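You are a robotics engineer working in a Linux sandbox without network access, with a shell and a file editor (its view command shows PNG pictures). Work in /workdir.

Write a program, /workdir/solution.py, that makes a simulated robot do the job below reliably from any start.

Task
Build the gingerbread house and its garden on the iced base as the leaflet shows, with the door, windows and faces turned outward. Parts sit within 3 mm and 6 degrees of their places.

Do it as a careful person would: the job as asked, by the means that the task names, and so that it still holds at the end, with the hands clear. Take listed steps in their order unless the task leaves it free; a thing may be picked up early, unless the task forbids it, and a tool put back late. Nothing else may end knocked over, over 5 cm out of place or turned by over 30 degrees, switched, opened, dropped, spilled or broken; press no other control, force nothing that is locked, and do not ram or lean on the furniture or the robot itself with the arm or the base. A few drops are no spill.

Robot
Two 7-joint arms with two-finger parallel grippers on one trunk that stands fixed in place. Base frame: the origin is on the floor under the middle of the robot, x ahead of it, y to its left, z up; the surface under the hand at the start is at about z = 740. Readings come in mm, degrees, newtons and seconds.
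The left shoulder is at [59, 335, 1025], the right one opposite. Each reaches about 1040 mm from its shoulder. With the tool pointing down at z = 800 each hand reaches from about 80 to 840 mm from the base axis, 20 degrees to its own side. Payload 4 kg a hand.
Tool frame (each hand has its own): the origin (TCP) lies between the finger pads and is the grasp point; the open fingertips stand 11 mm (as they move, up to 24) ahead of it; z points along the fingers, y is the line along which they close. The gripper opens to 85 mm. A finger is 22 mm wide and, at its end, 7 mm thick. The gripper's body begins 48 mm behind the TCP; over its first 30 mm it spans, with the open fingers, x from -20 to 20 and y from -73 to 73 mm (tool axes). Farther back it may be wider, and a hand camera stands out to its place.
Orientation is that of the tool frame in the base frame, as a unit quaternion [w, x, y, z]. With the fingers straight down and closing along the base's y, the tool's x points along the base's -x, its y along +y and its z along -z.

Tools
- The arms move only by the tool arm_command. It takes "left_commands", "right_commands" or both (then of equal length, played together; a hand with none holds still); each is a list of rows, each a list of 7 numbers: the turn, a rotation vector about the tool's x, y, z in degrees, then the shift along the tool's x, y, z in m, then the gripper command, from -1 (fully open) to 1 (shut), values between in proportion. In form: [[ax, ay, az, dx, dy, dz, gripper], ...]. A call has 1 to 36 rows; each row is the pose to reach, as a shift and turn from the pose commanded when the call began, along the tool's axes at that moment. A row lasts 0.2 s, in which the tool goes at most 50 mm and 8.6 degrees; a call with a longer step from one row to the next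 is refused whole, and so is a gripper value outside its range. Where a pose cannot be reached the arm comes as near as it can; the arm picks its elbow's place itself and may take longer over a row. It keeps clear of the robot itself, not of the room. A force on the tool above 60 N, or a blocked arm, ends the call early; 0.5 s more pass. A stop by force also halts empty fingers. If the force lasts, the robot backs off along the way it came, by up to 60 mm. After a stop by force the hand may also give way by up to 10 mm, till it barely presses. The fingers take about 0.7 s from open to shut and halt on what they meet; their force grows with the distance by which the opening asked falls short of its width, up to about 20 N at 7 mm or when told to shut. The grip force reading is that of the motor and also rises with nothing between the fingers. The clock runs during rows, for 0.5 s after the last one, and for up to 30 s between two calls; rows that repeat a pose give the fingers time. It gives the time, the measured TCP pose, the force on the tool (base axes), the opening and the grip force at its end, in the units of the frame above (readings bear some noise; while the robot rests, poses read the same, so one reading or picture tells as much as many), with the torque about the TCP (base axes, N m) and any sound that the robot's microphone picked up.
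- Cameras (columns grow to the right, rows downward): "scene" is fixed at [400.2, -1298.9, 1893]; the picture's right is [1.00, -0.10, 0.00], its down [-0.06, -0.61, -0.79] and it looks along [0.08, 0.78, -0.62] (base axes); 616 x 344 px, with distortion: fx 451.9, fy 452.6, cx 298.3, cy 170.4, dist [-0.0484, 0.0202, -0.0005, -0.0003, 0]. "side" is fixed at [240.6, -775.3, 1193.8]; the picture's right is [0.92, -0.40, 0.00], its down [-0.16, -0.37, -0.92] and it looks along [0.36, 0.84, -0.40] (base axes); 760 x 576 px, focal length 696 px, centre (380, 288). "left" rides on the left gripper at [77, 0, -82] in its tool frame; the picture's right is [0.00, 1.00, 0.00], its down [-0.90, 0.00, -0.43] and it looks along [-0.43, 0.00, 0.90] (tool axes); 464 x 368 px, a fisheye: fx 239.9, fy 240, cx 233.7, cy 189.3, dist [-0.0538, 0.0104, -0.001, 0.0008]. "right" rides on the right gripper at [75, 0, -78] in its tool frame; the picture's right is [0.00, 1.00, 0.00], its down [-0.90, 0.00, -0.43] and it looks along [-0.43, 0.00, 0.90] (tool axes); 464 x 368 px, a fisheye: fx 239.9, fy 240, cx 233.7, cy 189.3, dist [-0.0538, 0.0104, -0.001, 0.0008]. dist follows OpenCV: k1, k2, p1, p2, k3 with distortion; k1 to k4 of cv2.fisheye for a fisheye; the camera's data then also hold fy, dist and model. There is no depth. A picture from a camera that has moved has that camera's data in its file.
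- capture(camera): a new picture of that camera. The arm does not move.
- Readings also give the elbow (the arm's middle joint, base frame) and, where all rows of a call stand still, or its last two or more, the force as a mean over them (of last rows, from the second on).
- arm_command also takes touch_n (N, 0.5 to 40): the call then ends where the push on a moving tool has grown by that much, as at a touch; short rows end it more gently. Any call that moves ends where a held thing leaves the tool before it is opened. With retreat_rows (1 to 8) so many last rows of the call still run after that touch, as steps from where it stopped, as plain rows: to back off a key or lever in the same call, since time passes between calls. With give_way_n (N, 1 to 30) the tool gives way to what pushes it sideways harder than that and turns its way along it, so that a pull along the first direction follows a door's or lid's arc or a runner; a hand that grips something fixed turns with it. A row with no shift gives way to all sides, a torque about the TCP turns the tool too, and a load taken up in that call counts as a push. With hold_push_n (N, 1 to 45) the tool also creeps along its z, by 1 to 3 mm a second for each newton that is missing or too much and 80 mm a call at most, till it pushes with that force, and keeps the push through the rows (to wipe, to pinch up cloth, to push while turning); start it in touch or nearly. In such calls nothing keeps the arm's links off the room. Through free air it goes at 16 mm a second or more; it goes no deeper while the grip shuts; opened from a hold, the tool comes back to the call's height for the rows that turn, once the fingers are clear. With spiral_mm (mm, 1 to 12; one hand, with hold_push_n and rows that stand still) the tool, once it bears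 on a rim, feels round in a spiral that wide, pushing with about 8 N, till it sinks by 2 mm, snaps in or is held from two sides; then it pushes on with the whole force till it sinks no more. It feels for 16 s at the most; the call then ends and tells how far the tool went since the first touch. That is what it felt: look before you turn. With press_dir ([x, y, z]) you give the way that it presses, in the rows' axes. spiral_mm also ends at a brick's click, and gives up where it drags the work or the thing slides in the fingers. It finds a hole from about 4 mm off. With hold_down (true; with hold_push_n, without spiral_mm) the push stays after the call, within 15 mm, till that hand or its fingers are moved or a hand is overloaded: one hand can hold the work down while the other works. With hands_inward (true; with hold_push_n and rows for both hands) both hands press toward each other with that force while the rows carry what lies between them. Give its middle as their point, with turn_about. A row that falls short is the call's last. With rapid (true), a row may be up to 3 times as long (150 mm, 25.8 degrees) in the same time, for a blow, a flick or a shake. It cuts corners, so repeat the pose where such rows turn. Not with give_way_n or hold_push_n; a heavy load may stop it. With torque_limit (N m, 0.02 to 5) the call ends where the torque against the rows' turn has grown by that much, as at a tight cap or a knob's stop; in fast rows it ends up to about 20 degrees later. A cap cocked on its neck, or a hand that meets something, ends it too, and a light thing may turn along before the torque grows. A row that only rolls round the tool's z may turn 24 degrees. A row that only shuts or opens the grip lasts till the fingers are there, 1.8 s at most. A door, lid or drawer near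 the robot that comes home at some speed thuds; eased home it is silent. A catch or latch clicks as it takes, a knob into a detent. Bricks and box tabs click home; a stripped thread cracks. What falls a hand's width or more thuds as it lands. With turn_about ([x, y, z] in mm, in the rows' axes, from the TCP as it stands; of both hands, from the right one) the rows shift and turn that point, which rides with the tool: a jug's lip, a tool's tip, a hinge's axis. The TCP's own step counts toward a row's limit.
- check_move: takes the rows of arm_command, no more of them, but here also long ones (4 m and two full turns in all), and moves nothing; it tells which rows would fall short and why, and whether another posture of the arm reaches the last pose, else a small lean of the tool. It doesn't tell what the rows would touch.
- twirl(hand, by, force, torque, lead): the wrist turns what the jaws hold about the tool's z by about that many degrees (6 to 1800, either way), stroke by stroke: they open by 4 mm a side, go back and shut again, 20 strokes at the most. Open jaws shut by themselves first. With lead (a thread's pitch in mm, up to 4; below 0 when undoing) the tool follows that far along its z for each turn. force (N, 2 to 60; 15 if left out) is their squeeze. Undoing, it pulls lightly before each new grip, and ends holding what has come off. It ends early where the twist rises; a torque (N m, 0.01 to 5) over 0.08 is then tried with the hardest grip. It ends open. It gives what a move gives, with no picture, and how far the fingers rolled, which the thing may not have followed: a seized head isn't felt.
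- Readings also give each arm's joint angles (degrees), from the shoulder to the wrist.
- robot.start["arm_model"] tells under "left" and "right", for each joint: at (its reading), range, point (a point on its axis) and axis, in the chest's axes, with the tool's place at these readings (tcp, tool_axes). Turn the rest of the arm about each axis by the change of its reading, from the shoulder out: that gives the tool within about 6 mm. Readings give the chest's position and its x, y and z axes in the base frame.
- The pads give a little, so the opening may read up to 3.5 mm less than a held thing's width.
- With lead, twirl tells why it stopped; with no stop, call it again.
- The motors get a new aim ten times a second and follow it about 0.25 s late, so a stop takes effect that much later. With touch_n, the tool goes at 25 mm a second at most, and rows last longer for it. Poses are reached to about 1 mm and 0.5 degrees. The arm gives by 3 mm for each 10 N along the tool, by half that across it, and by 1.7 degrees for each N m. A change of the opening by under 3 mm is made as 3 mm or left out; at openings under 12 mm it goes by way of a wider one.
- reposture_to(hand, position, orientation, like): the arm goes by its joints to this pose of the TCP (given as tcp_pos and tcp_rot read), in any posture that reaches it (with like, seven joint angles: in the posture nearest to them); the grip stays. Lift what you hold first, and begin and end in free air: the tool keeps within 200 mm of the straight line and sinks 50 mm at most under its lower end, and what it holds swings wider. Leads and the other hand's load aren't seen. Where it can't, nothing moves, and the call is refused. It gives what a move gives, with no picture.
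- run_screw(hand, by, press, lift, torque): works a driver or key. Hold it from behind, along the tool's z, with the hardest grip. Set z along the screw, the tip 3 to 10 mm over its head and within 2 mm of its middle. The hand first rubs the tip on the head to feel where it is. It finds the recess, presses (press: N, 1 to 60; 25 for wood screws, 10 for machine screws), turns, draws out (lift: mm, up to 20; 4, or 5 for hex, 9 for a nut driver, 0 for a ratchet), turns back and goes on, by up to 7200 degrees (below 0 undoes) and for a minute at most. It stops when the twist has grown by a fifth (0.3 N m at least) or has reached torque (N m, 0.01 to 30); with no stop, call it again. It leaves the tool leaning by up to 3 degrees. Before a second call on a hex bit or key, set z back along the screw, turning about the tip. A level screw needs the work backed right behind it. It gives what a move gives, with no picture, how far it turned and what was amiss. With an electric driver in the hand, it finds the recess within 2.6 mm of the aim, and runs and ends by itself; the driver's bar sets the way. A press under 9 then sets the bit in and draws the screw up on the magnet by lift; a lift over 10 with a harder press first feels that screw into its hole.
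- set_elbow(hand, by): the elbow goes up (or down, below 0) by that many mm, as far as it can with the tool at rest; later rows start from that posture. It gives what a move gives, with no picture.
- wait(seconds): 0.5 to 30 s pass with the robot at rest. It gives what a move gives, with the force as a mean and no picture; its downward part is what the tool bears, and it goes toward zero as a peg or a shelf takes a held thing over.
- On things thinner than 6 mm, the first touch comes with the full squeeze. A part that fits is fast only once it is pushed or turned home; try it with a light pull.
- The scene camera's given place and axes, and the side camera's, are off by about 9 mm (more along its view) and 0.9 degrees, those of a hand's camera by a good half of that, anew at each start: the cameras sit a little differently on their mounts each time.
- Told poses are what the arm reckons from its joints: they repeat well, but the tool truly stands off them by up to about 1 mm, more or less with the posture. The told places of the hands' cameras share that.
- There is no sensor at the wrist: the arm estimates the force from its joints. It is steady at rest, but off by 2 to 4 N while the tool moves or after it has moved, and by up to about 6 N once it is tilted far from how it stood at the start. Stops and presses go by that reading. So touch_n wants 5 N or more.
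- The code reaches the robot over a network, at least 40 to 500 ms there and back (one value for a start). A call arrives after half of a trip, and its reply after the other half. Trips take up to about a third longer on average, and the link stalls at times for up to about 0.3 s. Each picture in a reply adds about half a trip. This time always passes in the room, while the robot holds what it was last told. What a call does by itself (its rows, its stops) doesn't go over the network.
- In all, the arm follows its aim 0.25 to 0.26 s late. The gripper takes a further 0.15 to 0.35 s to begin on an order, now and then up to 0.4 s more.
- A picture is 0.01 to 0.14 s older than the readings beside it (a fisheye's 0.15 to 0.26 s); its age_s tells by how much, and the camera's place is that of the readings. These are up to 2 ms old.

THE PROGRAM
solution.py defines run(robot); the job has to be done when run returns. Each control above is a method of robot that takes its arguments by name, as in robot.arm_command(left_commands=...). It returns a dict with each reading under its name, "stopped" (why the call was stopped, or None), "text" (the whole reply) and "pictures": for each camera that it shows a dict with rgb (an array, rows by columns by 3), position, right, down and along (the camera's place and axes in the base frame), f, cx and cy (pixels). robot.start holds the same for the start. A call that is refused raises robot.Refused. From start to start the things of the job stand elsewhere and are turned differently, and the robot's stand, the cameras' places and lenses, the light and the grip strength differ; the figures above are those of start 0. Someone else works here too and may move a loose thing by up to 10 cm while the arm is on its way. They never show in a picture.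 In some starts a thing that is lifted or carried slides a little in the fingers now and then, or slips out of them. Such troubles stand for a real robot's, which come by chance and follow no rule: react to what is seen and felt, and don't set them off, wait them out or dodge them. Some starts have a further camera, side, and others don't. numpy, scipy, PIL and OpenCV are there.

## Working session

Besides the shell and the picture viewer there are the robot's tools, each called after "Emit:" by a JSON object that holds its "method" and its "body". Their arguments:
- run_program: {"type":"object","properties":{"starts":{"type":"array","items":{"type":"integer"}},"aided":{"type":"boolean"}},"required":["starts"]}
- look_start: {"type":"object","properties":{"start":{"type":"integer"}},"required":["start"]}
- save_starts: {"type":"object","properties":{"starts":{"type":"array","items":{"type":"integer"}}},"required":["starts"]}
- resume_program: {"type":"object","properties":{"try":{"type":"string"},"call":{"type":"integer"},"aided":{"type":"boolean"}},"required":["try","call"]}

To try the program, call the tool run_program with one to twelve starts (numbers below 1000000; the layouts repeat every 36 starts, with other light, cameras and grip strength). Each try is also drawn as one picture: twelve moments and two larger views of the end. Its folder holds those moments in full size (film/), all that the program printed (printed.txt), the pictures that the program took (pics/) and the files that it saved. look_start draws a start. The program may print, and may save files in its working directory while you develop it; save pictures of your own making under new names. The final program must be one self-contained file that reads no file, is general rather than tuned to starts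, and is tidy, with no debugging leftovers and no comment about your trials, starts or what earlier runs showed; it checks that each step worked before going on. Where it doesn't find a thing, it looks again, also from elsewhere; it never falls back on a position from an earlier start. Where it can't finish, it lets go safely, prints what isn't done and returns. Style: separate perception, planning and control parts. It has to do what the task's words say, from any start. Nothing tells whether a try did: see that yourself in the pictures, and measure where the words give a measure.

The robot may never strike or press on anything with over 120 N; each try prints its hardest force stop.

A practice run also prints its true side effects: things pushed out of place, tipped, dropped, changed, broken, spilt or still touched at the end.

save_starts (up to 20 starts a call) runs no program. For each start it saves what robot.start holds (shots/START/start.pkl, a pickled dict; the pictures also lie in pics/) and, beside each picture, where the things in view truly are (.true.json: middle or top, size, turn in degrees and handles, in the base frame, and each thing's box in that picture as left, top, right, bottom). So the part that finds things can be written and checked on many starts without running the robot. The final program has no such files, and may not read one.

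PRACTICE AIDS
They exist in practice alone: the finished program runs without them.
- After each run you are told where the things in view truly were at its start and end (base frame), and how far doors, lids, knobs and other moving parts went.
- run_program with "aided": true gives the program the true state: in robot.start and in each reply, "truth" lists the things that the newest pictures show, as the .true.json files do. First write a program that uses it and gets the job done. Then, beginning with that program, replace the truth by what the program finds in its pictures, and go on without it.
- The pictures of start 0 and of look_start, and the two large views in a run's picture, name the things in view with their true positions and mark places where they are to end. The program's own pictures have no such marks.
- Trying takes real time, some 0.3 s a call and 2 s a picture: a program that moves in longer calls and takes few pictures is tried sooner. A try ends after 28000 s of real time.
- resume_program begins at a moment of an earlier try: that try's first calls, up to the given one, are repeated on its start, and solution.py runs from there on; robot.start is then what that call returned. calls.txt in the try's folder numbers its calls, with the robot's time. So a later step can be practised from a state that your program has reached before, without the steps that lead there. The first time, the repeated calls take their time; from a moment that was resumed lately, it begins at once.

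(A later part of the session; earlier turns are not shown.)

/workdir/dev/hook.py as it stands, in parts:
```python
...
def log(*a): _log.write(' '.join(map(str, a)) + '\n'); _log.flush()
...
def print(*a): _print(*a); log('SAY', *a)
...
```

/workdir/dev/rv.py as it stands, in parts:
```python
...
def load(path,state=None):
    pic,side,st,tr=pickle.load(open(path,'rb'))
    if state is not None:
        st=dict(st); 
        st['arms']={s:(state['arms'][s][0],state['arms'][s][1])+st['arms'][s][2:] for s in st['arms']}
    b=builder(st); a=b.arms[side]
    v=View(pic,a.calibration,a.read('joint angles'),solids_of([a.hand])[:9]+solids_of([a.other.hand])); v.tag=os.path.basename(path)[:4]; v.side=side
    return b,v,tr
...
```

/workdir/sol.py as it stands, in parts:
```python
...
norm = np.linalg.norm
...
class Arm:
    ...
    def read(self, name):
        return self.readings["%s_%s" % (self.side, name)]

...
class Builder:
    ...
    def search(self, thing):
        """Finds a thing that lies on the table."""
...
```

```bash
cd /workdir && cat src/6_job.py
```

```text
# =====================================================================================
# The job
# =====================================================================================

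NOWHERE = frame(x=-5000)
NUDGES = [(0, 0), (0, 0), (1.8, 0), (-1.8, 0), (0, 1.4), (0, -1.4)]
CALIBRATION_VIEWS = [(160, 130), (70, 65), (130, 0), (70, -65), (110, -130)]
LOOKOUTS = [(500, 210), (680, 100), (420, 400), (680, 380), (380, 60)]


def persist(action, tries):
    """Does an action, and again after each setback."""
    for _ in range(tries):
        try:
            return action()
        except Setback as setback:
            reason = str(setback)
            print("Setback: %s." % reason)
    raise Trouble(reason)


class Builder:
    def __init__(self, robot):
        readings = dict(robot.start)
        self.arms = {side: Arm(robot, side, readings) for side in SHOULDERS}
        self.arms["left"].other, self.arms["right"].other = self.arms["right"], self.arms["left"]
        self.scene, self.steps, self.filled, self.redone, self.origin = Scene(), leaflet_steps(), {}, [], None
        self.base = self.scene.add(Thing("base", BASE, NOWHERE))
        for name, contents in RACK_CONTENTS.items():
            rack = self.scene.add(Thing(name, RACK, NOWHERE))
            for entry in contents:
                self.scene.add(Thing(*entry, rack))
        for name, model in (("first roof", ROOF), ("second roof", ROOF), ("leaflet", LEAFLET)):
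            self.scene.add(Thing(name, model, NOWHERE))
        self.stick = self.scene.add(Thing("peppermint stick", STICK, NOWHERE))

    # ---- Looking

    def use(self, side):
        """Gives one arm, with the other out of its way."""
        self.park(self.arms[side].other)
        return self.arms[side]

    def park(self, arm):
        spot = np.array([380.0, 620.0 * arm.sign, 1090.0])
        if norm(arm.pose[:3, 3] - spot) > 30:
            arm.travel(tool_pose(arm.side, spot, -UP, np.clip(arm.twist, -140, 140)), self.scene)

    def look_at(self, side, target, distance, twist_angle=None, tilt=(0.0, 0.0, 0.0)):
        arm = self.use(side)
        twist_angle = np.clip(arm.twist, -140, 140) if twist_angle is None else twist_angle
        arm.travel(gaze(side, target, distance, twist_angle, tilt), self.scene, None if arm.load else 85.0)
        return arm.look()

    def look_around(self, near):
        """Pictures of the whole table, one by one, beginning near a point."""
        spots = [np.array([x, y * sign, TABLE_Z]) for x, y in LOOKOUTS for sign in (1, -1)]
        for spot in sorted(spots, key=lambda spot: norm(spot - near)):
            yield self.look_at("left" if spot[1] > 0 else "right", spot, 260)

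    def search(self, thing):
        """Finds a thing that lies on the table."""
        if thing is not self.stick and thing.model not in FOOTPRINTS:
            raise Trouble("the %s has fallen over" % thing.name)
        for view in self.look_around(thing.pose[:3, 3]):
            if self.spot_stick([view]) if thing is self.stick else locate(self.scene, [view], thing):
                return
        raise Trouble("the %s was not found" % thing.name)

    def spot_stick(self, views):
        pose = (find_stick_end if lies_on_stick(self.base) else find_stick)(self.scene, views)
        if pose is not None:
            same_way = lies_on_stick(self.base) or pose[:3, 0] @ self.stick.pose[:3, 0] > 0
            self.stick.put(pose if same_way else along_line(pose[:3, 3], -pose[:3, 0]), None)
        return pose is not None

    def survey(self):
        """Finds all things from high above, then works out the errors of arms and cameras at the base."""
        for arm in self.arms.values():
            arm.calibration.values = np.zeros(13)
            arm.travel(tool_pose(arm.side, np.array([500.0, 210.0 * arm.sign, 1160.0]), -UP, 145.0 * arm.sign), self.scene)
        overviews = [arm.look() for arm in self.arms.values()]
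        things = [thing for thing in self.scene if thing.model in FOOTPRINTS]
        for thing in [thing for thing in things if not locate(self.scene, overviews, thing)]:
            self.search(thing)
        views = [self.look_at(side, self.base.pose[:3, 3], distance, angle * self.arms[side].sign, 0.25 * direction(90 + 144 * k))
                 for side in ("right", "left") for k, (distance, angle) in enumerate(CALIBRATION_VIEWS)]
        scores = calibrate(views + overviews, self.scene, False)
        if not lies_on_stick(self.base):
            scores = calibrate(views + overviews, self.scene, True)
        if min(scores[:len(views)]) < 0.5:
            raise Setback("the base could not be measured")
        for thing in things[1:]:
            locate(self.scene, overviews, thing)
        self.stick.put(NOWHERE, None)
        self.spot_stick(views + overviews)

    def anchor_base(self):
        """Measures the base anew after it has moved."""
        self.search(self.base)
        side = min(self.arms, key=lambda side: self.arms[side].load is not None)
        views = [self.look_at(side, self.base.pose[:3, 3], 190, angle) for angle in (-70, 70)]
        if not confirm(self.scene, views, self.base):
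            raise Setback("the base does not keep still")

    def sight(self, view, part):
        """Refits a part that is to be picked up. Tells whether it was seen."""
        if part is self.stick:
            return self.spot_stick([view])
        support = part.parent or part
        if support is not self.base and not confirm(self.scene, [view], support):
            return False
        if part.parent:
            fit = self.scene.fit([view], part, IN_SLOT, (12, 6, 3, 2))
            part.correct(fit.change)
            return fit.score > 0.3
        return True

    # ---- Handling

    def pick(self, pick):
        """Takes hold of a part."""
        arm, part, hold = self.use(pick.side), pick.part, pick.hold
        tip = np.array([0.0, 0.0, fingertip(hold.wide)])

        def above(rise):
            tool = pick.tool(pick.lean, rise)
            return within_reach(arm.side, tool, apply(tool, tip))

        expected = part.pose
        arm.travel(above(55), self.scene, pick.opening(pick.lean))
        if not self.sight(arm.look(), part):
            self.search(part.parent or part)
            raise Setback("the %s was not in its place" % part.name)
        if max(gap(expected, part.pose)) > 12:
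            raise Setback("the %s has moved" % part.name)
        if pick.opening(pick.lean) > arm.asked + 3:
            arm.grip(pick.opening(pick.lean))
        arm.follow([above(40)], 15)
        if arm.follow([above(rise) for rise in (25, 15, 0)], 3.5, touch_n=TOUCH):
            arm.follow([above(rise) for rise in (15, 25, 55)], 10)
            raise Setback("the hand touched something at the %s" % part.name)
        if arm.asked > hold.wide + 3:
            arm.grip(hold.wide)
        if not arm.grasp(hold):
            arm.follow([above(rise) for rise in (15, 25, 55)], 10)
            raise Setback("the hand missed the %s" % part.name)
        error = to_step(inverse(arm.pose) @ pick.tool(pick.lean)) * (1, 0, 1, 0, 1, 0)
        self.origin = part.parent, part.local
        part.parent, part.local, arm.load = arm, from_step(error) @ inverse(hold.tool), part

    def seat(self, plan, support):
        """Where the held part is let go."""
        goal = (support.pose if support else np.eye(4)) @ plan.goal
        guides = [(self.scene[name].pose, self.base.pose @ pose) for name, pose in map(self.filled.get, plan.place.guides)]
        return guided(goal, plan.pick.part.model, guides) @ plan.place.release

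    def watch(self, plan, support):
        """Measures the held part and what it goes into, with the hand's own camera. False if the base is not there."""
        arm, part = self.arms[plan.pick.side], plan.pick.part
        view = arm.look()
        if support is self.base and not register(self.scene, view):
            return False
        for name in plan.place.guides:
            self.sight(view, self.scene[self.filled[name][0]])
        if plan.pick.hold.by_faces:
            part.correct(self.scene.fit([view], part, SIDEWAYS, (6, 3, 2), arm.pose @ frame(z=12)).change)
            measure_edge_on(self.scene, view, part, arm.pose)
        else:
            measure(self.scene, view, part, IN_HAND, arm.pose @ frame(z=12))
        return True

    def put(self, plan, support):
        """Brings the held part to its place and lets go once it is in."""
        arm, part, place = self.arms[plan.pick.side], plan.pick.part, plan.place

        def tool(goal, rise):
            return goal @ frame(z=rise) @ inverse(part.local)

        for nudge in NUDGES:
            hover = tool(self.seat(plan, support), place.depth + HOVER)
            if max(gap(arm.pose, hover)) > 6:
                self.use(arm.side).travel(hover, self.scene)
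            if not self.watch(plan, support):
                self.anchor_base()
                continue
            goal = self.seat(plan, support) @ frame(*nudge)
            arm.follow([tool(goal, place.depth + HOVER), tool(goal, place.depth + 3)], 5)
            touched = arm.shift([apply(goal, (0, 0, rise)) - part.pose[:3, 3] for rise in (place.entry + 2, 0)], 2.5, touch_n=TOUCH)
            height = (inverse(goal) @ part.pose)[2, 3]
            if not touched or height < 5.5:
                return self.let_go(plan, support)
            # A part that met the rim of its seat has slid up between the fingers.
            part.local = part.local @ frame(z=np.clip(place.entry - height, 0, 4))
            arm.shift([goal[:3, 2] * (place.depth + HOVER - (inverse(goal) @ part.pose)[2, 3])], 5)
        raise Setback("the %s does not go in" % part.name)

    def let_go(self, plan, support):
        arm = self.arms[plan.pick.side]
        if plan.place.snug:
            arm.shift([arm.load.pose[:3, 0] * plan.place.snug], 1)
        away = arm.unload(support).pose[:3, :3] @ plan.pick.hold.way_out
        arm.grip(plan.pick.hold.loose)
        back = shifted(arm.pose, away * 50)
        arm.follow([shifted(arm.pose, away * 25), within_reach(arm.side, back, back[:3, 3])], 10)

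    def carry(self, plan, support):
        """Takes a part to a place, or back to where it was if that fails."""
        arm, part = self.arms[plan.pick.side], plan.pick.part
        try:
            self.pick(plan.pick)
            arm.shift([part.pose[:3, 2] * (TAB_DEPTH + 3)], 6)
            self.put(plan, support)
        except Dropped:
            self.search(part)
            raise
        except Trouble:
            if arm.load:
                origin, local = self.origin
                self.put(Plan(plan.pick, Place("old place", part.model, [local]), local), origin)
            raise

    def check(self, plan):
        """Tells whether a part that was let go sits in its place; None if it cannot be seen."""
        arm, part = self.arms[plan.pick.side], plan.pick.part
        part.put(self.seat(plan, self.base) @ inverse(plan.place.release), self.base)
        verdict, goal = None, plan.goal @ frame(*part.model.middle)
        for pose in itertools.islice(viewpoints(self.scene, arm.side, arm.twist, part), 3):
            arm.travel(pose, self.scene, 85.0)
            view = arm.look()
            if register(self.scene, view) and measure(self.scene, view, part, LET_GO):
                error = to_step(inverse(goal) @ part.local @ frame(*part.model.middle))
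                verdict = norm(error[:2]) < 4 and -4 < error[2] < 2.5 and norm(error[3:]) < 6
                if verdict:
                    break
        return verdict

    def slide_base(self, push):
        """Pushes the base over the table and measures it anew."""
        if push is None:
            raise Trouble("the base cannot be moved")
        arm, line, before = self.use(push.side), unit(push.shift), self.base.pose
        above = shifted(push.tool, UP * 40)
        arm.travel(within_reach(arm.side, above, above[:3, 3]), self.scene, 85.0)
        if register(self.scene, arm.look()) and max(gap(before, self.base.pose)) < 3:
            if not arm.follow([shifted(push.tool, UP * 20), push.tool], 4, touch_n=TOUCH):
                arm.shift([push.shift + line * Push.GAP], 5, touch_n=2 * TOUCH)
                self.base.put(shifted(before, arm.pose[:3, 3] - push.tool[:3, 3] - line * Push.GAP), None)
            arm.shift([-line * 5, UP * 25 - line * 5], 6)
        persist(self.anchor_base if self.filled else self.survey, 3)

    def draw_out(self, pick, shift, pin):
        """Draws the stick from under the base, which the other hand holds down, and lays it aside."""
        arm = self.arms[pick.side]
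        self.pick(pick)
        try:
            arm.other.travel(shifted(pin, UP * 30), self.scene, 85.0)
            arm.other.follow([shifted(pin, UP * 5)], 5)
            arm.other.press(18.0)
            arm.shift([shift], 5)
        finally:
            arm.other.shift([UP * 40], 8)
        arm.shift([UP * 15], 5)
        plan = parking_plan(self.scene, np.zeros(3), [pick])
        if plan is None:
            raise Trouble("there is no room for the stick")
        self.put(plan, None)

    # ---- The steps

    def level_base(self):
        """Gets the stick from under the base, if it lies there."""
        for count in range(10):
            if not lies_on_stick(self.base):
                return
            if in_work_area(self.stick.pose[:3, 3]) and (way := drawing_out(self.scene)):
                try:
                    self.draw_out(*way)
                finally:
                    persist(self.survey, 3)
            else:
                self.slide_base(baring_push(self.scene, count))
        raise Trouble("the stick cannot be got from under the base")

    def make_room(self):
        """Moves the stick out of the way, and the base to where all its places are within reach."""
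        for _ in range(5):
            if not in_work_area(self.stick.pose[:3, 3]):
                self.search(self.stick)
            push = reaching_push(self.scene, self.steps, [self.stick])
            shift = push.shift if push else np.zeros(3)
            if min(stick_margins(self.scene, shift)) < STICK_ROOM:
                if plan := parking_plan(self.scene, shift, picks_for(self.scene, self.stick)):
                    self.carry(plan, None)
                elif stick_margins(self.scene, shift)[2] < 30:
                    push = freeing_push(self.scene)
            if push is None:
                return
            self.slide_base(push)

    def fill_next(self):
        """Fills one of the places of the first step that is not done."""
        places, used = self.open_steps()[0], [name for name, _ in self.filled.values()]
        parts = [thing for thing in self.scene if thing.model is places[0].model and thing.name not in used]
        plans = step_plans(self.scene, parts, places, self.base.pose)
        plan = pair_up(plans, self.base.pose)[0][1] or pair_up(plans, self.base.pose, 1.035)[0][1]
        if plan is None:
            if push := reaching_push(self.scene, self.open_steps()):
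                self.slide_base(push)
            raise Setback("the %s is out of reach" % places[0].name)
        self.carry(plan, self.base)
        verdict = self.check(plan)
        if verdict is False and plan.place not in self.redone:
            self.redone.append(plan.place)
            raise Setback("the %s does not sit in its place" % plan.place.name)
        if not verdict:
            print("The %s could not be confirmed in its place." % plan.place.name)
        self.filled[plan.place.name] = plan.pick.part.name, plan.goal

    def open_steps(self):
        steps = ([place for place in places if place.name not in self.filled] for places in self.steps)
        return [places for places in steps if places]

    def build(self):
        try:
            persist(self.survey, 3)
            persist(self.level_base, 4)
            persist(self.make_room, 5)
            while self.open_steps():
                persist(self.fill_next, 6)
        except Trouble as trouble:
            missing = [place.name for places in self.open_steps() for place in places]
            print("Stopped: %s. Not done: %s." % (trouble, ", ".join(missing)))
        for arm in self.arms.values():
            self.park(arm)


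def run(robot):
    Builder(robot).build()
```

```bash
cd /workdir && cat dev/hook.py dev/m_all.py dev/res.sh dev/sm.sh dev/lg.sh dev/rv.py dev/ed.py; ls dev; ls runs | tail -20
```

```text
import pickle, sys, traceback, time, os
np.set_printoptions(precision=2, suppress=True, linewidth=200)
_log = open('log.txt', 'a')
def log(*a): _log.write(' '.join(map(str, a)) + '\n'); _log.flush()
class _Robot:
    def __init__(s, r, n=0): s.r = r; s.start = r.start; s.Refused = r.Refused; s.n = n; s.truth = {}; s.npic = 0; s.t = r.start.get('time_s', 0)
    def __getattr__(s, name):
        f = getattr(s.r, name)
        def call(**kw):
            s.n += 1
            rep = f(**kw)
            s.t = rep.get('time_s', s.t)
            if name == 'capture': s.pic = rep['pictures'][kw['camera']]; s.truth = rep.get('truth', [])
            txt = rep.get('text', '')
            snd = [l for l in txt.split('\n') if 'sound' in l.lower() or 'crash' in l or 'thud' in l]
            if rep.get('stopped') or snd: log('   !! call', s.n, name, rep.get('stopped'), snd)
            if rep.get('stopped'): log('      text:', txt[:700].replace('\n', ' | '))
            return rep
        return call
G = {}
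def _state(b):
    return dict(things={t.name: (t.local.copy(), getattr(t.parent, 'name', None) or getattr(t.parent, 'side', None)) for t in b.scene},
                arms={s: (a.calibration.values.copy(), a.calibration.table_colour, a.aim, a.asked, a.load and a.load.name) for s, a in b.arms.items()},
                filled=dict(b.filled), readings={k: v for k, v in b.arms['left'].readings.items() if k not in ('pictures', 'truth')}, n=G['r'].n)
def _restore(b, st):
    for n, (l, p) in st['things'].items():
        b.scene[n].local = l; b.scene[n].parent = b.arms.get(p) or b.scene.things.get(p)
    for s, (v, c, aim, asked, load) in st['arms'].items():
        a = b.arms[s]; a.calibration.values = v; a.calibration.table_colour = c; a.aim = aim; a.asked = asked; a.load = b.scene.things.get(load)
    b.filled = dict(st['filled'])
def _wrap(cls, name, before=None, after=None):
    f = getattr(cls, name) if isinstance(cls, type) else cls[name]
    def g(*a, **k):
        if before: before(*a, **k)
        r = f(*a, **k)
        if after: after(r, *a, **k)
        return r
    if isinstance(cls, type): setattr(cls, name, g)
    else: cls[name] = g
def _after_look(v, arm):
    r = G['r']; r.npic += 1; v.tag = 'v%03d' % r.n
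    pickle.dump((r.pic, arm.side, _state(G['b']), r.truth), open(v.tag + '.pkl', 'wb'))
    log('  look', v.tag, arm.side, 't', r.t)
_wrap(Arm, 'look', after=_after_look)
def _after_fit(f, scene, views, thing, sigma, radii, about=None, start=None, members=None):
    if sys._getframe(2).f_code.co_name in ('measure', 'sight', 'confirm') or (members and sigma is STEADY):
        log('    fit', thing.name, len(views), f.step, '%d/%d' % (f.hits, f.count))
_wrap(Scene, 'fit', after=_after_fit)
def _after_follow(r, arm, poses, stride=42.0, **o):
    e = to_step(inverse(poses[-1]) @ arm.pose)
    log('  move', G['r'].n, arm.side, poses[-1][:3, 3], 'err', e, 'F', arm.read('ft_force'), 'w', arm.opening, arm.read('finger_force'), 'j', np.round(arm.read('joint angles')).astype(int), 'tw %.0f' % arm.twist, 't', G['r'].t, r or '')
_wrap(Arm, 'follow', after=_after_follow)
_wrap(Arm, 'grip', after=lambda r, arm, w: log('  grip', G['r'].n, arm.side, w, arm.opening, arm.read('finger_force')))
_wrap(globals(), 'calibrate', after=lambda r, views, scene, level: log('  cal', level, np.array(r), scene['base'].pose[:3, 3], round(heading(scene['base'].pose), 2), round(slant(scene['base'].pose), 2), *['\n     %s' % a.calibration.values for a in G['b'].arms.values()]))
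_wrap(globals(), 'locate', after=lambda r, scene, views, t: log('  locate', t.name, r, t.pose[:3, 3], round(heading(t.pose), 1)))
_wrap(globals(), 'find_stick', after=lambda r, scene, views: log('  stick', None if r is None else (r[:3, 3], round(heading(r), 1), round(slant(r), 1))))
def _true(part, pose=None):
    tr = G['r'].truth; pose = part.pose if pose is None else pose
    if not tr: return ''
    B = [t for t in tr if 'iced' in t['name']]
    if B: G['bo'] = (np.array(B[0]['centre']) - apply(G['b'].base.pose, BASE.middle)) * (1, 1, 0)
    c = apply(pose, part.model.middle); t = min(tr, key=lambda t: norm(np.array(t['centre']) - c))
    return 'true %s %s dyaw %.1f tilt %s' % (t['name'][-8:], pose[:3, :3].T @ (np.array(t['centre']) - c - G.get('bo', 0)), (t['yaw'] - heading(pose) + 45) % 90 - 45, t['tilt'])
_wrap(globals(), 'measure', after=lambda r, scene, view, part, sigma, about=None: log('    measured', r, part.name, _true(part)))
_wrap(globals(), 'measure_edge_on', before=lambda scene, view, part, *a: G.update(p0=part.pose), after=lambda r, scene, view, part, *a: log('    slid', to_step(inverse(G['p0']) @ part.pose)[:3], _true(part)))
def _before_pick(b, p):
    pickle.dump(_state(b), open('s%03d.pkl' % G['r'].n, 'wb'))
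    log('PICK', p.part.name, p.side, 'call', G['r'].n, 'cost %.1f' % p.cost, 'lean', p.lean, 'hold', to_step(p.hold.tool @ FINGERS_DOWN), 'cpu %.0f' % time.process_time())
_wrap(Builder, 'pick', before=_before_pick)
def _after_check(r, b, plan):
    part = plan.pick.part; goal = b.base.pose @ plan.goal
    log('  DONE', plan.place.name, 'est err', to_step(inverse(goal) @ part.pose), _true(part, goal))
_wrap(Builder, 'put', before=lambda b, plan, parent: (log('PUT', plan.place.name, 'call', G['r'].n)))
_wrap(Builder, 'check', after=_after_check)
def _mark(what):
    def f(b, *a):
        pickle.dump(_state(b), open('s%03d.pkl' % G['r'].n, 'wb')); log(what, 'call', G['r'].n, *[(x.side, x.shift.round()) for x in a if isinstance(x, Push)])
    return f
_wrap(Builder, 'slide_base', before=_mark('PUSH'))
_wrap(Builder, 'draw_out', before=_mark('DRAW'))
_wrap(globals(), 'find_stick_end', after=lambda r, scene, views: log('  stick end', None if r is None else (r[:3, 3], round(heading(r), 1))))
_print = print
def print(*a): _print(*a); log('SAY', *a)
def begin(robot, state=None):
    st = pickle.load(open(state, 'rb')) if state else None
    G['r'] = r = _Robot(robot, st['n'] if st else 0)
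    if st: r.start = {**st['readings'], **robot.start}
    G['b'] = b = Builder(r)
    if st: _restore(b, st)
    return b
def run(robot):
    t0 = time.time()
    try: main(robot)
    except Exception: log(traceback.format_exc()); _print(traceback.format_exc()[-150:])
    log('END sim', G['r'].t, 'pics', G['r'].npic, 'cpu %.0f' % time.process_time())
    pickle.dump(_state(G['b']), open('end.pkl', 'wb'))
def old_slots(b):
    b.base.local = b.base.local @ frame(1.4)
    for t in b.scene:
        if t.parent is b.base: t.local = frame(-1.4) @ t.local
    b.filled = {k: (n, frame(-1.4) @ g) for k, (n, g) in b.filled.items()}
    for rack, contents in RACK_CONTENTS.items():
        for n, m, p in contents:
            if m is CANE and b.scene[n].parent is b.scene[rack]: b.scene[n].local = p
def main(robot):
    begin(robot).build()
#!/bin/bash
# res.sh RUN CALL [python body]: builds a solution that resumes from a pickled state
d=$(ls -d /workdir/runs/$1* | head -1); f=$(printf "$d/s%03d.pkl" $2); ls $f || exit 1
cat > /workdir/dev/m_res.py <<E
def main(robot):
    b = begin(robot, '$f')
    ${3:-b.survey = lambda: None; b.build()}
E
cd /workdir && python dev/build.py dev/hook.py dev/m_res.py && python -c "import solution"
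#!/bin/bash
# summary of runs: sm.sh RUN [pattern]
for d in runs/$1*; do echo "== $d"; grep -E "${2:-DONE|SAY|END|Trouble|Setback|Error|!!}" $d/log.txt | sed -e 's/  */ /g' -e 's/\[ /[/g' -e 's/; the commanded.*//' -e 's/the force on the tool changed by as much as was asked/touch/' | cut -c1-${W:-140}; done
#!/bin/bash
# condensed log: lg.sh run [from-pattern] [lines]
sed -n "/${2:-PICK}/,\$p" runs/$1*/log.txt | grep -v -E "text:|!! call|${X:-zzz}" | sed -e 's/ j \[.*\] tw/ tw/' -e 's/  */ /g' -e 's/\[ /[/g' -e 's/ t [0-9.]*//' -e 's/stopped in row \([0-9]*\).*/STOP\1/' -e 's/-0\. /0 /g' -e 's/0\. /0 /g' | cut -c1-${W:-150} | head -${3:-60}
"""replay helpers: load views pickled by the hook"""
from dev.tp import *
import glob, os
class _R:
    def __init__(s,start): s.start=start
def builder(st):
    b=Builder(_R(st['readings']))
    for n,(l,p) in st['things'].items():
        if n in b.scene.things:
            b.scene[n].local=l; b.scene[n].parent=b.arms.get(p) or b.scene.things.get(p)
    for s,(v,c,aim,asked,load) in st['arms'].items():
        a=b.arms[s]; a.calibration.values=v; a.calibration.table_colour=c; a.aim=aim; a.asked=asked; a.load=b.scene.things.get(load)
    b.filled=dict(st['filled'])
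    return b
def load(path,state=None):
    pic,side,st,tr=pickle.load(open(path,'rb'))
    if state is not None:
        st=dict(st); 
        st['arms']={s:(state['arms'][s][0],state['arms'][s][1])+st['arms'][s][2:] for s in st['arms']}
    b=builder(st); a=b.arms[side]
    v=View(pic,a.calibration,a.read('joint angles'),solids_of([a.hand])[:9]+solids_of([a.other.hand])); v.tag=os.path.basename(path)[:4]; v.side=side
    return b,v,tr
def endviews(run):
    st=pickle.load(open(run+'/end.pkl','rb')); b=builder(st); vs=[]
    for p in sorted(glob.glob(run+'/v*.pkl')):
        pic,side,s,tr=pickle.load(open(p,'rb')); a=b.arms[side]; a.readings.update(s['readings'])
        v=View(pic,a.calibration,a.read('joint angles'),solids_of([a.hand])[:9]+solids_of([a.other.hand])); v.tag=os.path.basename(p)[:4]; v.side=side; vs.append(v)
    return b,vs
def sub(f,a,b):
    f='/workdir/src/'+{1:'1_geometry',2:'2_kit',3:'3_perception',4:'4_planning',5:'5_control',6:'6_job'}[f]+'.py'
    s=open(f).read(); assert s.count(a)==1,(f,a,s.count(a)); open(f,'w').write(s.replace(a,b))
def between(f,a,b,new):
    p='/workdir/src/'+{1:'1_geometry',2:'2_kit',3:'3_perception',4:'4_planning',5:'5_control',6:'6_job'}[f]+'.py'
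    s=open(p).read(); assert s.count(a)==1,(a,s.count(a)); i=s.index(a); j=s.index(b,i) if b else len(s)
    open(p,'w').write(s[:i]+new+s[j:])
ba.py
ba2.py
body.txt
build.py
cal3.pkl
crop.py
e1.py
e2.py
e3.py
e4.py
e5.py
e6.py
e7.py
e8.py
ed.py
ed10.py
ed5.py
ed6.py
ed7.py
ed8.py
ed9.py
hook.py
lay.py
leaf.py
lg.sh
lib0.py
m_all.py
m_cal.py
m_res.py
m_servo.py
m_x.py
mock.py
mock_extra.py
outl.py
plan.py
res.sh
rv.py
show.py
sm.sh
t1.py
t10.py
t11.py
t12.py
t13.py
t14.py
t15.py
t16.py
t17.py
t18.py
t19.py
t2.py
t3.py
t30.py
t31.py
t32.py
t33.py
t34.py
t35.py
t36.py
t37.py
t38.py
t4.py
t5.py
t6.py
t7.py
t8.py
t9.py
tp.py
truth.py
vw.py
035_start55
035_start57
035_start58
036_start57
037_start57
038_start57
039_start19
039_start22
039_start5
040_start5
041_start0
041_start12
041_start17
042_start12
043_start12
043_start20
043_start4
044_start0
044_start20
044_start4
```

```bash
cd /workdir && cat dev/vw.py dev/crop.py; cat runs/044_start4/log.txt | grep -n "PICK\|DONE" | tail -40; ls runs/044_start4 | head -150 | tr '\n' ' '
```

```text
"""vw.py run tag[:thing,...] ... : draw the model features on logged views (as believed; name+ = refitted)"""
from dev.rv import *
import sys
run=glob.glob('runs/%s*'%sys.argv[1])[0]; ims=[]
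for a in sys.argv[2:]:
    tag,_,names=a.partition(':')
    b,v,tr=load('%s/v%03d.pkl'%(run,int(tag)))
    im=up(v.rgb.astype(np.uint8),2)
    for n in [x for x in names.split(',') if x]:
        refit=n.endswith('+'); n=n.rstrip('+')
        if n=='held':
            arm=[a for a in b.arms.values() if a.load][0]; t=arm.load; f=b.scene.fit([v],t,IN_HAND,(10,6,3,2),about=arm.pose@frame(z=12))
        else:
            t=b.scene[n.replace('_',' ')]; f=b.scene.fit([v],t,FLAT if t.parent is None else IN_SLOT,(10,5,3,2))
        if refit: t.correct(f.change)
        print(tag,t.name,f.step,f.hits,f.count)
        draw(v,b.scene,b.scene.family(t),im=im)
    cv2.putText(im,tag,(5,25),0,0.8,(255,255,0),2); ims.append(im)
if os.path.exists('v/a.png'): os.remove('v/a.png')
sv('a',grid(ims,2))
"""crop.py name half run:tag ... : crops around a thing, with its axis ends / features"""
from dev.rv import *
import sys
name=sys.argv[1].replace('_',' '); H=int(sys.argv[2]); ims=[]
for a in sys.argv[3:]:
    run,tag=a.split(':'); d=glob.glob('runs/%s*'%run)[0]
    b,v,tr=load('%s/v%03d.pkl'%(d,int(tag))); t=b.arms[v.side].load if name=='held' else b.scene[name]
    S=max(2,240//H); im=up(v.rgb.astype(np.uint8),S); c=(v.project(apply(t.pose,t.model.middle))*S).astype(int)
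    if os.environ.get('LAB'): im=up(labim(v),S)
    if os.environ.get('F'): draw(v,b.scene,[t],S,im=im)
    im=cv2.copyMakeBorder(im,*[H*S]*4,cv2.BORDER_CONSTANT)[c[1]:c[1]+2*H*S,c[0]:c[0]+2*H*S].copy()
    cv2.putText(im,a,(3,20),0,.6,(255,255,0),2); ims.append(im)
sv('a',grid(ims,min(4,len(ims))))
43:PICK peppermint stick left call 26 cost 4.3 lean 0 hold [55.  0. 21.  0. -0.  0.] cpu 22
104:PICK peppermint stick left call 69 cost 4.3 lean 0 hold [55.  0. 21.  0. -0.  0.] cpu 44
170:PICK door gable left call 117 cost 1.1 lean 0 hold [ -2.57   0.   115.11   0.   -12.     0.  ] cpu 71
197:  DONE door gable est err [ 0.02  0.38 -0.82 -0.27 -0.2   0.24] true or gable [-0.65 -0.02  0.2 ] dyaw 0.3 tilt 0
198:PICK window gable left call 135 cost 2.3 lean 6 hold [  0.    -0.   115.38   0.    -0.   180.  ] cpu 74
230:  DONE window gable est err [-0.04  0.23 -1.29  1.06  0.09  0.42] true ow gable [ 0.65 -0.47  0.2 ] dyaw 0.3 tilt 0
231:PICK front wall left call 159 cost 0.0 lean 0 hold [  0.    -0.    74.38   0.    -0.   180.  ] cpu 78
260:  DONE right wall est err [-0.45  2.59 -0.78  1.33 -0.15 -0.21] true ead wall [-0.77  0.5   0.  ] dyaw 0.3 tilt 0
261:PICK rear wall left call 177 cost 0.0 lean 0 hold [-0.    0.   74.38  0.   -0.    0.  ] cpu 81
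286:  DONE left wall est err [ 0.65  0.83 -2.11  0.    0.09  0.07] true ead wall [ 0.87 -0.   -0.  ] dyaw 0.3 tilt 0
287:PICK first roof left call 193 cost 0.4 lean 0 hold [  0.    -0.    32.21   0.    -0.   180.  ] cpu 84
312:  DONE right roof est err [-0.15  0.56 -1.21 -0.09  0.65  0.14] true ead roof [-0.1   0.32  1.16] dyaw 0.3 tilt 40
313:PICK second roof right call 207 cost 1.7 lean 0 hold [ -3.93  -6.8   33.62  20.91 -36.22  57.45] cpu 87
339:  DONE left roof est err [ 0.75  0.2  -0.78 -0.48  0.34 -0.3 ] true ead roof [0.22 0.97 1.42] dyaw 0.3 tilt 40
340:PICK gingerbread man right call 223 cost 0.5 lean 0 hold [ 2.57  0.   69.11  0.   12.    0.  ] cpu 89
363:  DONE gingerbread man est err [ 0.21 -1.42 -0.37 -0.7   0.33 -0.57] true read man [-0.01 -0.34  0.51] dyaw 0.3 tilt 0
364:PICK snowman right call 237 cost 0.1 lean 0 hold [-0.    0.   59.38  0.   -0.    0.  ] cpu 92
390:  DONE snowman est err [ 0.02 -0.21 -1.34  1.23  0.05  0.01] true n cookie [-0.03 -0.63 -0.49] dyaw 0.3 tilt 0
391:PICK forked tree right call 254 cost 1.9 lean 6 hold [-0.    0.   70.38  0.   -0.    0.  ] cpu 95
417:  DONE forked tree est err [-0.21 -1.11 -0.77 -1.3  -0.01  0.38] true e cookie [-0.52 -0.16  0.01] dyaw 0.3 tilt 0
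418:PICK peppermint stick left call 272 cost 1.6 lean 0 hold [  0.  -0.  21.   0.  -0. 180.] cpu 98
442:  DONE peppermint stick est err [ 1.56  0.97 -2.   -1.83 -0.74  0.36] true nt stick [ 2.21  0.46 -1.38] dyaw 0.3 tilt 11
443:PICK second fence right call 287 cost 0.0 lean 0 hold [-0.    0.   36.38  0.   -0.    0.  ] cpu 103
467:  DONE right fence est err [-0.45 -1.   -1.43  0.02 -0.2   0.55] true ad fence [-0.64 -0.15  0.51] dyaw 0.3 tilt 0
468:PICK first fence left call 303 cost 0.9 lean 0 hold [ -5.04  -0.    35.31 -37.42  -0.   176.07] cpu 107
492:  DONE left fence est err [ 0.55  2.59 -1.34  4.4  -0.17  0.  ] true ad fence [ 0.23 -0.73  0.49] dyaw 0.3 tilt 0
493:PICK front cane right call 319 cost 0.2 lean 0 hold [ 10.7   0.   67.6  -0.   -0.  -90. ] cpu 111
529:  DONE left cane est err [ 0.  0.  0. -0. -0.  0.] true ndy cane [ 23.28 -24.88 -21.52] dyaw 39.3 tilt 90
531:PICK rear cane right call 339 cost 0.3 lean 0 hold [ 10.7   -2.41  66.02   9.42   9.42 -89.64] cpu 114
568:  DONE right cane est err [-0. -0.  0. -0. -0.  0.] true ndy cane [13.28  4.73 10.49] dyaw -1.4 tilt 14
570:PICK pointed tree right call 359 cost 2.0 lean 6 hold [-18.     0.    72.38  -0.    -0.    -0.  ] cpu 117
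597:  DONE pointed tree est err [ 1.34 -1.05 -1.07 -1.16 -0.13  1.2 ] true e cookie [-0.69 -0.11  0.01] dyaw 0.6 tilt 0
calls.txt end.pkl film film.png log.txt pics printed.txt s026.pkl s069.pkl s117.pkl s135.pkl s159.pkl s177.pkl s193.pkl s207.pkl s223.pkl s237.pkl s254.pkl s272.pkl s287.pkl s303.pkl s319.pkl s339.pkl s359.pkl solution.py v003.pkl v004.pkl v007.pkl v009.pkl v011.pkl v013.pkl v015.pkl v018.pkl v020.pkl v022.pkl v024.pkl v026.pkl v029.pkl v046.pkl v047.pkl v050.pkl v052.pkl v054.pkl v056.pkl v058.pkl v061.pkl v063.pkl v065.pkl v067.pkl v069.pkl v072.pkl v085.pkl v094.pkl v095.pkl v098.pkl v100.pkl v102.pkl v104.pkl v106.pkl v109.pkl v111.pkl v113.pkl v115.pkl v117.pkl v120.pkl v129.pkl v135.pkl v138.pkl v153.pkl v159.pkl v161.pkl v171.pkl v177.pkl v180.pkl v187.pkl v193.pkl v195.pkl v201.pkl v207.pkl v211.pkl v217.pkl v223.pkl v225.pkl v231.pkl v237.pkl v240.pkl v248.pkl v254.pkl v257.pkl v266.pkl v272.pkl v275.pkl v281.pkl v287.pkl v291.pkl v297.pkl v303.pkl v306.pkl v312.pkl v319.pkl v322.pkl v328.pkl v335.pkl v337.pkl v339.pkl v341.pkl v347.pkl v354.pkl v356.pkl v359.pkl v361.pkl v370.pkl v376.pkl 
```

```bash
cd /workdir && sed -n 493,570p runs/044_start4/log.txt | sed -e 's/ j \[.*\] tw/ tw/' -e 's/  */ /g' -e 's/\[ /[/g' | cut -c1-190; cat dev/tp.py | head -60
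```

```text
PICK front cane right call 319 cost 0.2 lean 0 hold [10.7 0. 67.6 -0. -0. -90. ] cpu 111
 move 320 left [380. 620. 1090.] err [0.75 -1.98 -0.62 -0.16 0.24 -0.17] F [-0.3, -0.6, 1.0] w 85.2 0.0 tw -90 t 723.0 
 move 321 right [722.33 -325.96 878.6 ] err [1.63 -0.37 -0.21 -0.04 0.12 0.06] F [0.6, -0.7, 1.5] w 41.7 0.1 tw -11 t 727.6 
 look v322 right t 727.6
 fit garden rack 1 [0.56 0.07 -0. 0. -0. -0.84] 144/198
 fit front cane 1 [-0.76 0.01 -0.02 -0.41 -0.06 0.21] 52/92
 move 323 right [721.25 -323.86 863.79] err [0.19 -0.01 -0.06 0.08 0.01 0.16] F [0.7, 0.4, 1.4] w 41.7 0.1 tw -10 t 729.0 
 move 324 right [719.89 -319.58 824.04] err [-0.27 0.23 0.48 0.09 0.02 0.15] F [0.2, -0.6, 1.2] w 41.7 0.1 tw -10 t 732.2 
 grip 325 right 24.5 27.3 5.0
 move 326 right [720.28 -321.54 838.64] err [0.26 -0.05 -0.6 -0.07 0.11 0.1 ] F [-0.4, -1.5, -2.3] w 27.3 4.7 tw -10 t 735.2 
PUT left cane call 326
 move 327 right [559.49 100.87 848.16] err [-0.03 0.26 -1.39 0.07 0.05 0.16] F [0.8, -1.6, -0.5] w 27.3 5.0 tw -45 t 741.4 
 look v328 right t 741.4
 fit base 1 [0.04 -0.04 -0. 0. 0. -0.01] 52/63
 fit front cane 1 [-3.05 -0.57 3.98 -0.3 -0.59 -0.13] 49/73
 measured True front cane true ndy cane [0.66 4. 4.25] dyaw 0.3 tilt 2
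 move 329 right [559.96 103.81 845.19] err [0.34 -0.92 -0.08 -0.18 0.03 0.04] F [-0.1, -1.7, 0.5] w 27.3 4.8 tw -45 t 743.2 
 move 330 right [560.27 103.79 830.22] err [0.44 0.78 -3.08 -0.37 0.09 0.03] F [0.2, -2.3, 3.9] w 27.6 4.5 tw -45 t 745.4 
 move 331 right [562.11 104.38 833.38] err [0.39 -1.17 0.02 -0.01 -0.01 0.02] F [0.4, -2.1, 2.0] w 27.6 4.9 tw -45 t 746.8 
 grip 332 right 35 34.8 0.0
 move 333 right [559.42 103.64 882.29] err [-0.48 -0.39 0.71 0.07 0.08 0.01] F [-0.1, -1.5, -2.2] w 34.8 0.1 tw -46 t 749.9 
 move 334 right [517.83 127.2 878.64] err [0.54 -0.15 1.25 -0.04 0. -0.29] F [0.5, -0.6, 2.0] w 84.9 0.1 tw -45 t 753.2 
 look v335 right t 753.2
 fit base 1 [0.08 -0.26 -0. 0. 0. -0. ] 78/91
 fit front cane 1 [0.3 0.66 -2.06 -1.08 -0.39 -0.09] 18/71
 measured False front cane true ndy cane [23.28 -24.88 -21.52] dyaw 39.3 tilt 90
 move 336 right [597.76 40.39 913.96] err [0.29 1.34 1.56 -0.08 -0.15 -0.18] F [-0.5, -1.6, -0.5] w 85.2 0.1 tw 45 t 758.5 
 look v337 right t 758.5
 fit base 1 [0. 0. 0. 0. 0. 0.] 0/0
 fit front cane 1 [0. 0. 0. 0. 0. 0.] 0/34
 measured False front cane true ndy cane [23.28 -24.88 -21.52] dyaw 39.3 tilt 90
 move 338 right [553. 117.92 889.85] err [0.2 0.06 -0.77 0.15 -0.05 -0.15] F [2.2, -2.1, 0.7] w 85.2 0.1 tw -0 t 762.5 
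 look v339 right t 762.5
 fit base 1 [0.05 -0.02 0. -0. 0. 0. ] 63/68
 fit front cane 1 [2.77 -1.82 0.43 4.08 2.78 -0.64] 9/76
 measured False front cane true ndy cane [23.28 -24.88 -21.52] dyaw 39.3 tilt 90
 DONE left cane est err [0. 0. 0. -0. -0. 0.] true ndy cane [23.28 -24.88 -21.52] dyaw 39.3 tilt 90
SAY The left cane could not be confirmed in its place.
PICK rear cane right call 339 cost 0.3 lean 0 hold [10.7 -2.41 66.02 9.42 9.42 -89.64] cpu 114
 move 340 right [757.52 -317.34 877.03] err [-0.64 0.52 1. 0.07 0.01 -0.05] F [-1.0, -0.6, -0.5] w 41.1 0.0 tw -11 t 766.6 
 look v341 right t 766.6
 fit garden rack 1 [-1.28 -0.14 -0. 0. -0. 0.51] 138/155
 fit rear cane 1 [-1.73 -0.07 0. 0.08 -0.16 0.22] 44/87
 move 342 right [756.78 -312.23 862.38] err [0.59 0.41 -0.1 0.13 -0.05 0.13] F [0.3, -2.1, 0.7] w 41.1 0.2 tw -11 t 767.8 
 move 343 right [755.73 -307.94 822.62] err [-0.22 -0.79 0.24 0.14 -0.05 0.13] F [0.4, -2.8, 0.9] w 41.1 0.1 tw -10 t 771.0 
 grip 344 right 24.5 27.3 5.9
 move 345 right [755.76 -308.95 837.54] err [-0.04 -0.34 -0.49 0.09 -0.04 0.09] F [1.1, -1.3, -1.3] w 27.3 5.9 tw -11 t 773.8 
PUT right cane call 345
 move 346 right [500.3 97.77 846.77] err [-0.29 0.29 1.13 -0.11 0.35 0.08] F [-0.4, 0.5, 0.5] w 27.3 5.2 tw 141 t 780.5 
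 look v347 right t 780.5
 fit base 1 [0.02 0.2 -0. 0. -0. 0.02] 20/56
 fit rear cane 1 [-0.48 -0.59 0.43 0.08 0.21 -0.03] 26/72
 measured False rear cane true ndy cane [1.12 2.2 1.72] dyaw 0.4 tilt 4
 move 348 right [499.62 96.32 839.77] err [-0.28 0.71 0.63 -0.06 0.42 0.16] F [0.4, 0.5, 0.8] w 27.3 5.8 tw 141 t 782.0 
 !! call 349 arm_command stopped in row 7 (right hand): the force on the tool changed by as much as was asked; the commanded pose now lies on the row's line, as far along as the tool got []
 text: time_s: 784.1 | left_tcp_pos: [376.8, 620.0, 1090.3] | left_tcp_rot: [-0.001, 0.499, 0.866, 0.002] | left_ft_force: [-0.4, 0.5, 0.5] | left_ft_torque: [-0.2, -0.03, 0.08] | left_gripp
 move 349 right [499.09 96.78 824.76] err [0.15 -0.13 -3.5 0.06 0.07 0.03] F [0.8, -0.3, 1.8] w 27.3 5.1 tw 142 t 784.1 stopped in row 7 (right hand): the force on the tool changed by as muc
 move 350 right [498.09 97.27 828.25] err [-0.21 -0.01 -1.03 0. 0. 0. ] F [0.9, -0.1, 1.2] w 27.3 5.2 tw 142 t 785.3 
 grip 351 right 35 35.1 0.1
 move 352 right [499.75 98.14 879.28] err [0.24 0.12 -0.82 0.01 0.01 0.01] F [-1.5, -1.2, -1.5] w 35.1 0.0 tw 140 t 788.7 
 move 353 right [471.29 138.16 878.64] err [0.05 -0.1 -0.41 0.1 0.17 0.01] F [0.4, -0.6, 1.3] w 85.2 0.1 tw 0 t 794.2 
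 look v354 right t 794.2
 fit base 1 [-0.01 -0.22 -0. 0. -0. 0. ] 50/85
 fit rear cane 1 [2.77 -2.02 -3.37 4.27 -1.13 -0.19] 18/84
 measured False rear cane true ndy cane [12.68 4.65 10.49] dyaw -1.9 tilt 14
 move 355 right [480.57 83.89 889.84] err [-0.36 -0.47 -0.31 0.17 0.22 0.05] F [0.9, -1.2, -0.7] w 85.2 0.1 tw 135 t 799.1 
 look v356 right t 799.1
 fit base 1 [0.01 -0.12 0. -0. -0. -0.01] 21/31
 fit rear cane 1 [-2.19 2.67 -1.42 -6.4 -1.61 0.68] 2/41
 measured False rear cane true ndy cane [12.68 4.65 10.49] dyaw -1.9 tilt 14
 move 358 right [452.39 119.26 878.64] err [-0.21 0.71 0.16 -0.18 0.05 -0.02] F [-1.1, -0.4, 0.3] w 85.2 0.1 tw -45 t 806.2 
 look v359 right t 806.2
 fit base 1 [-0.03 -0.14 -0. 0. 0. -0. ] 23/69
 fit rear cane 1 [1.79 0.45 -1.89 -1.08 1.05 0.9 ] 9/80
 measured False rear cane true ndy cane [13.28 4.73 10.49] dyaw -1.4 tilt 14
 DONE right cane est err [-0. -0. 0. -0. -0. 0.] true ndy cane [13.28 4.73 10.49] dyaw -1.4 tilt 14
SAY The right cane could not be confirmed in its place.
PICK pointed tree right call 359 cost 2.0 lean 6 hold [-18. 0. 72.38 -0. -0. -0. ] cpu 117
import sol, pickle, time, json
from sol import *
from dev.show import grid, sv, up
from dev.truth import truth, named
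np.set_printoptions(precision=2,suppress=True,linewidth=170)
def toolpose(rep,h):
    q=rep[h+'_tcp_rot']; return make_pose(Rotation.from_quat([*q[1:],q[0]]).as_matrix(),rep[h+'_tcp_pos'])
def cals(st): return {h:Calibration(st['arm_model'][h],frame(*st['chest position'])) for h in ('left','right')}
def mkview(pic,rep,h,C): return View(pic,C[h],rep[h+'_joint angles'],solids_of([Thing('h',hand_model(round(rep[h+'_gripper_width'])),toolpose(rep,h))])[:9])
PAL={BROWN:(150,80,20),TAN:(230,200,100),GREY:(120,120,120),WHITE:(255,255,255),RED:(255,0,0),GREEN:(0,200,0),DARK:(0,0,60)}
def labim(v):
    o=np.zeros(v.rgb.shape,np.uint8)
    for k,c in PAL.items(): o[v.labels==k]=c
    return o
def draw(v,scene,things,S=2,radius=2,im=None):
    im=up(v.rgb.astype(np.uint8),S) if im is None else im
    f=sum((t.model.features.moved(t.pose) for t in things),Features())
    f=v.visible(f,list(dict.fromkeys(list(scene)+list(things))))
    if len(f):
        ok,off,_=v.match(f,radius); uv=(v.project(f.vectors[:,0])+.5)*S-.5
        for p,o,d in zip(uv,ok,off):
            cv2.circle(im,tuple(int(x) for x in np.round(p*16)),14,(0,255,0) if o and abs(d)<1.2 else (255,255,0) if o else (0,80,255),-1,cv2.LINE_AA,4)
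    return im
def addrack(scene,name,pose=np.eye(4)):
    r=scene.add(Thing(name,RACK,pose))
    for n,m,l in RACK_CONTENTS[name]: scene.add(Thing(n,m,l,r))
    return r
def rackpose(T,name):
    t=named(T,'window' if name=='wall rack' else 'forked')[0]
    return frame(*t['centre'][:2],758,rz=t['yaw'])@inverse(RACK_CONTENTS[name][0][2])
def truescene(s,level=True):
    T=truth(s); sc=Scene(); b=named(T,'base')[0]
    base=sc.add(Thing('base',BASE,frame(*b['centre'][:2],756,rz=b['yaw'])))
    for n in RACK_CONTENTS: addrack(sc,n,rackpose(T,n))
    for k,r in enumerate(named(T,'roof')): sc.add(Thing('roof%d'%k,ROOF,frame(*r['centre'][:2],740,rz=r['yaw'])))
    st=named(T,'stick')
    if st and st[0]['centre'][2]<747 and b['tilt']==0: p=frame(*st[0]['centre'],rz=st[0]['yaw']+90)
    else: p=frame(270,0,745,rz=90)
    sc.add(Thing('stick',STICK,p))
    return sc
```

```bash
cd /workdir && F=1 python -m dev.crop held 70 044_start4:328 044_start4:347 && cp v/a.png v/b.png && python -m dev.crop held 70 044_start4:328 044_start4:347 && python -c "
import cv2,numpy as np
a=cv2.imread('v/a.png');b=cv2.imread('v/b.png');cv2.imwrite('v/a.png',np.vstack([a,b]))"
```

```text
(no output)
```

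View /workdir/v/a.png

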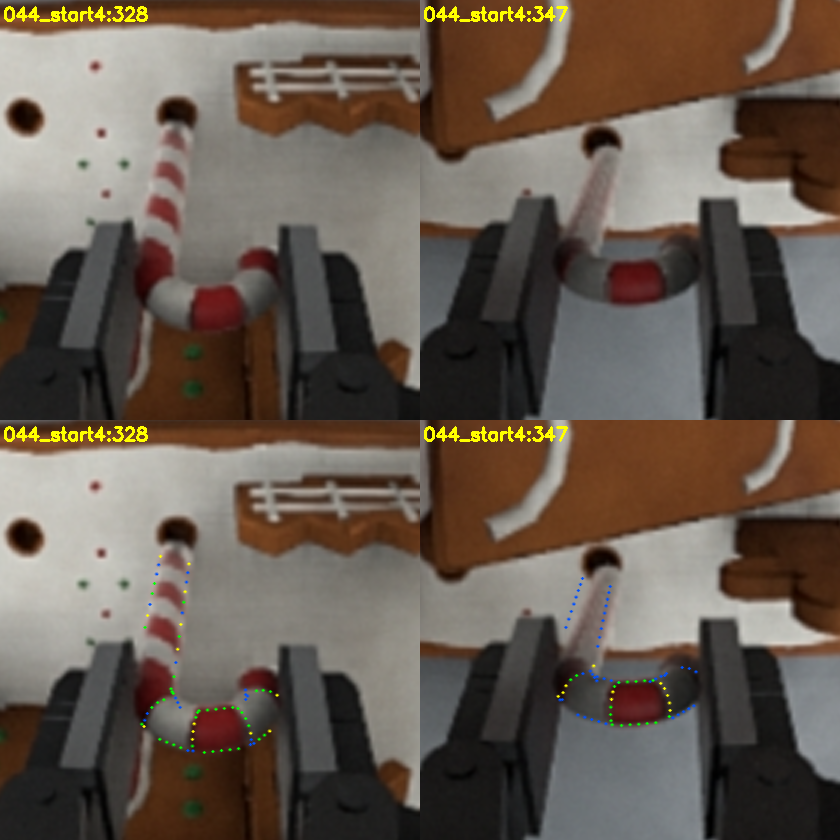

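```bash
cd /workdir && grep -l "PUT .* cane" runs/*/log.txt; cat > dev/t40.py <<'E'
from dev.rv import *
import re
out=[]
for d in sorted(glob.glob('runs/0*')):
    if not os.path.exists(d+'/log.txt'): continue
    L=open(d+'/log.txt').read()
    if not re.search('PUT \w+ cane',L): continue
    for p in sorted(glob.glob(d+'/v*.pkl')):
        pic,side,st,tr=pickle.load(open(p,'rb'))
        ld=st['arms'][side][4]
        if ld and 'cane' in ld:
            t=[x for x in (tr or []) if 'cane' in x['name']]
            a=st['readings'][side+'_tcp_pos']
            t=min(t,key=lambda x:norm(np.array(x['centre'])-a)) if t else None
            print(p,side,ld,t)
E
python -m dev.t40 2>&1 | cut -c1-330
```

```text
runs/038_start57/log.txt
runs/044_start4/log.txt
/workdir/dev/t40.py:7: SyntaxWarning: invalid escape sequence '\w'
  if not re.search('PUT \w+ cane',L): continue
runs/038_start57/v291.pkl right front cane {'name': 'candy cane', 'centre': [440.0, -89.0, 806.0], 'size': [30.0, 8.0, 77.0], 'yaw': -174.0, 'tilt': 2, 'foot_top_z': [767.0, 845.0]}
runs/038_start57/v294.pkl right front cane {'name': 'candy cane', 'centre': [439.0, -89.0, 784.0], 'size': [30.0, 8.0, 77.0], 'yaw': -175.0, 'tilt': 1, 'foot_top_z': [745.0, 823.0]}
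runs/044_start4/v328.pkl right front cane {'name': 'candy cane', 'centre': [560.0, 102.0, 808.0], 'size': [30.0, 8.0, 77.0], 'yaw': 6.0, 'tilt': 2, 'foot_top_z': [770.0, 847.0]}
runs/044_start4/v347.pkl right rear cane {'name': 'candy cane', 'centre': [497.0, 94.0, 807.0], 'size': [30.0, 8.0, 77.0], 'yaw': -174.0, 'tilt': 4, 'foot_top_z': [767.0, 846.0]}
```

```bash
cd /workdir && grep -h "DONE .* cane" runs/*/log.txt | sed -e 's/  */ /g'; python - <<'E'
import json,glob
for s in (0,1,4):
    f=sorted(glob.glob(f'/workdir/shots/{s}/pics/*scene*.true.json')+glob.glob(f'/workdir/shots/{s}/*scene*.true.json'))
    d=json.load(open(f[0]))
    d=d if isinstance(d,list) else d.get('things',d)
    for t in d:
        if 'cane' in t['name']: print(t)
E
```

```text
 DONE left cane est err [ 0. 0. 0. -0. -0. -0.] true ndy cane [0.22 0.61 3.73] dyaw -0.6 tilt 5
 DONE left cane est err [ 0. 0. 0. -0. -0. 0.] true ndy cane [ 23.28 -24.88 -21.52] dyaw 39.3 tilt 90
 DONE right cane est err [-0. -0. 0. -0. -0. 0.] true ndy cane [13.28 4.73 10.49] dyaw -1.4 tilt 14
{'name': 'candy cane', 'centre': [658.0, -323.0, 784.0], 'size': [30.0, 8.0, 77.0], 'yaw': -93.0, 'tilt': 4, 'foot_top_z': [744.0, 823.0], 'box': [346, 245, 350, 256]}
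{'name': 'candy cane', 'centre': [698.0, -325.0, 784.0], 'size': [30.0, 8.0, 77.0], 'yaw': -93.0, 'tilt': 4, 'foot_top_z': [744.0, 823.0], 'box': [358, 244, 363, 256]}
{'name': 'candy cane', 'centre': [663.0, -411.0, 784.0], 'size': [30.0, 8.0, 77.0], 'yaw': -83.0, 'tilt': 4, 'foot_top_z': [744.0, 823.0], 'box': [295, 295, 300, 307]}
{'name': 'candy cane', 'centre': [702.0, -406.0, 784.0], 'size': [30.0, 8.0, 77.0], 'yaw': -83.0, 'tilt': 4, 'foot_top_z': [744.0, 823.0], 'box': [312, 298, 317, 311]}
{'name': 'candy cane', 'centre': [719.0, -313.0, 784.0], 'size': [30.0, 8.0, 77.0], 'yaw': -75.0, 'tilt': 4, 'foot_top_z': [744.0, 823.0], 'box': [293, 94, 295, 108]}
{'name': 'candy cane', 'centre': [757.0, -303.0, 784.0], 'size': [30.0, 8.0, 77.0], 'yaw': -75.0, 'tilt': 4, 'foot_top_z': [744.0, 823.0], 'box': [284, 94, 286, 108]}
```

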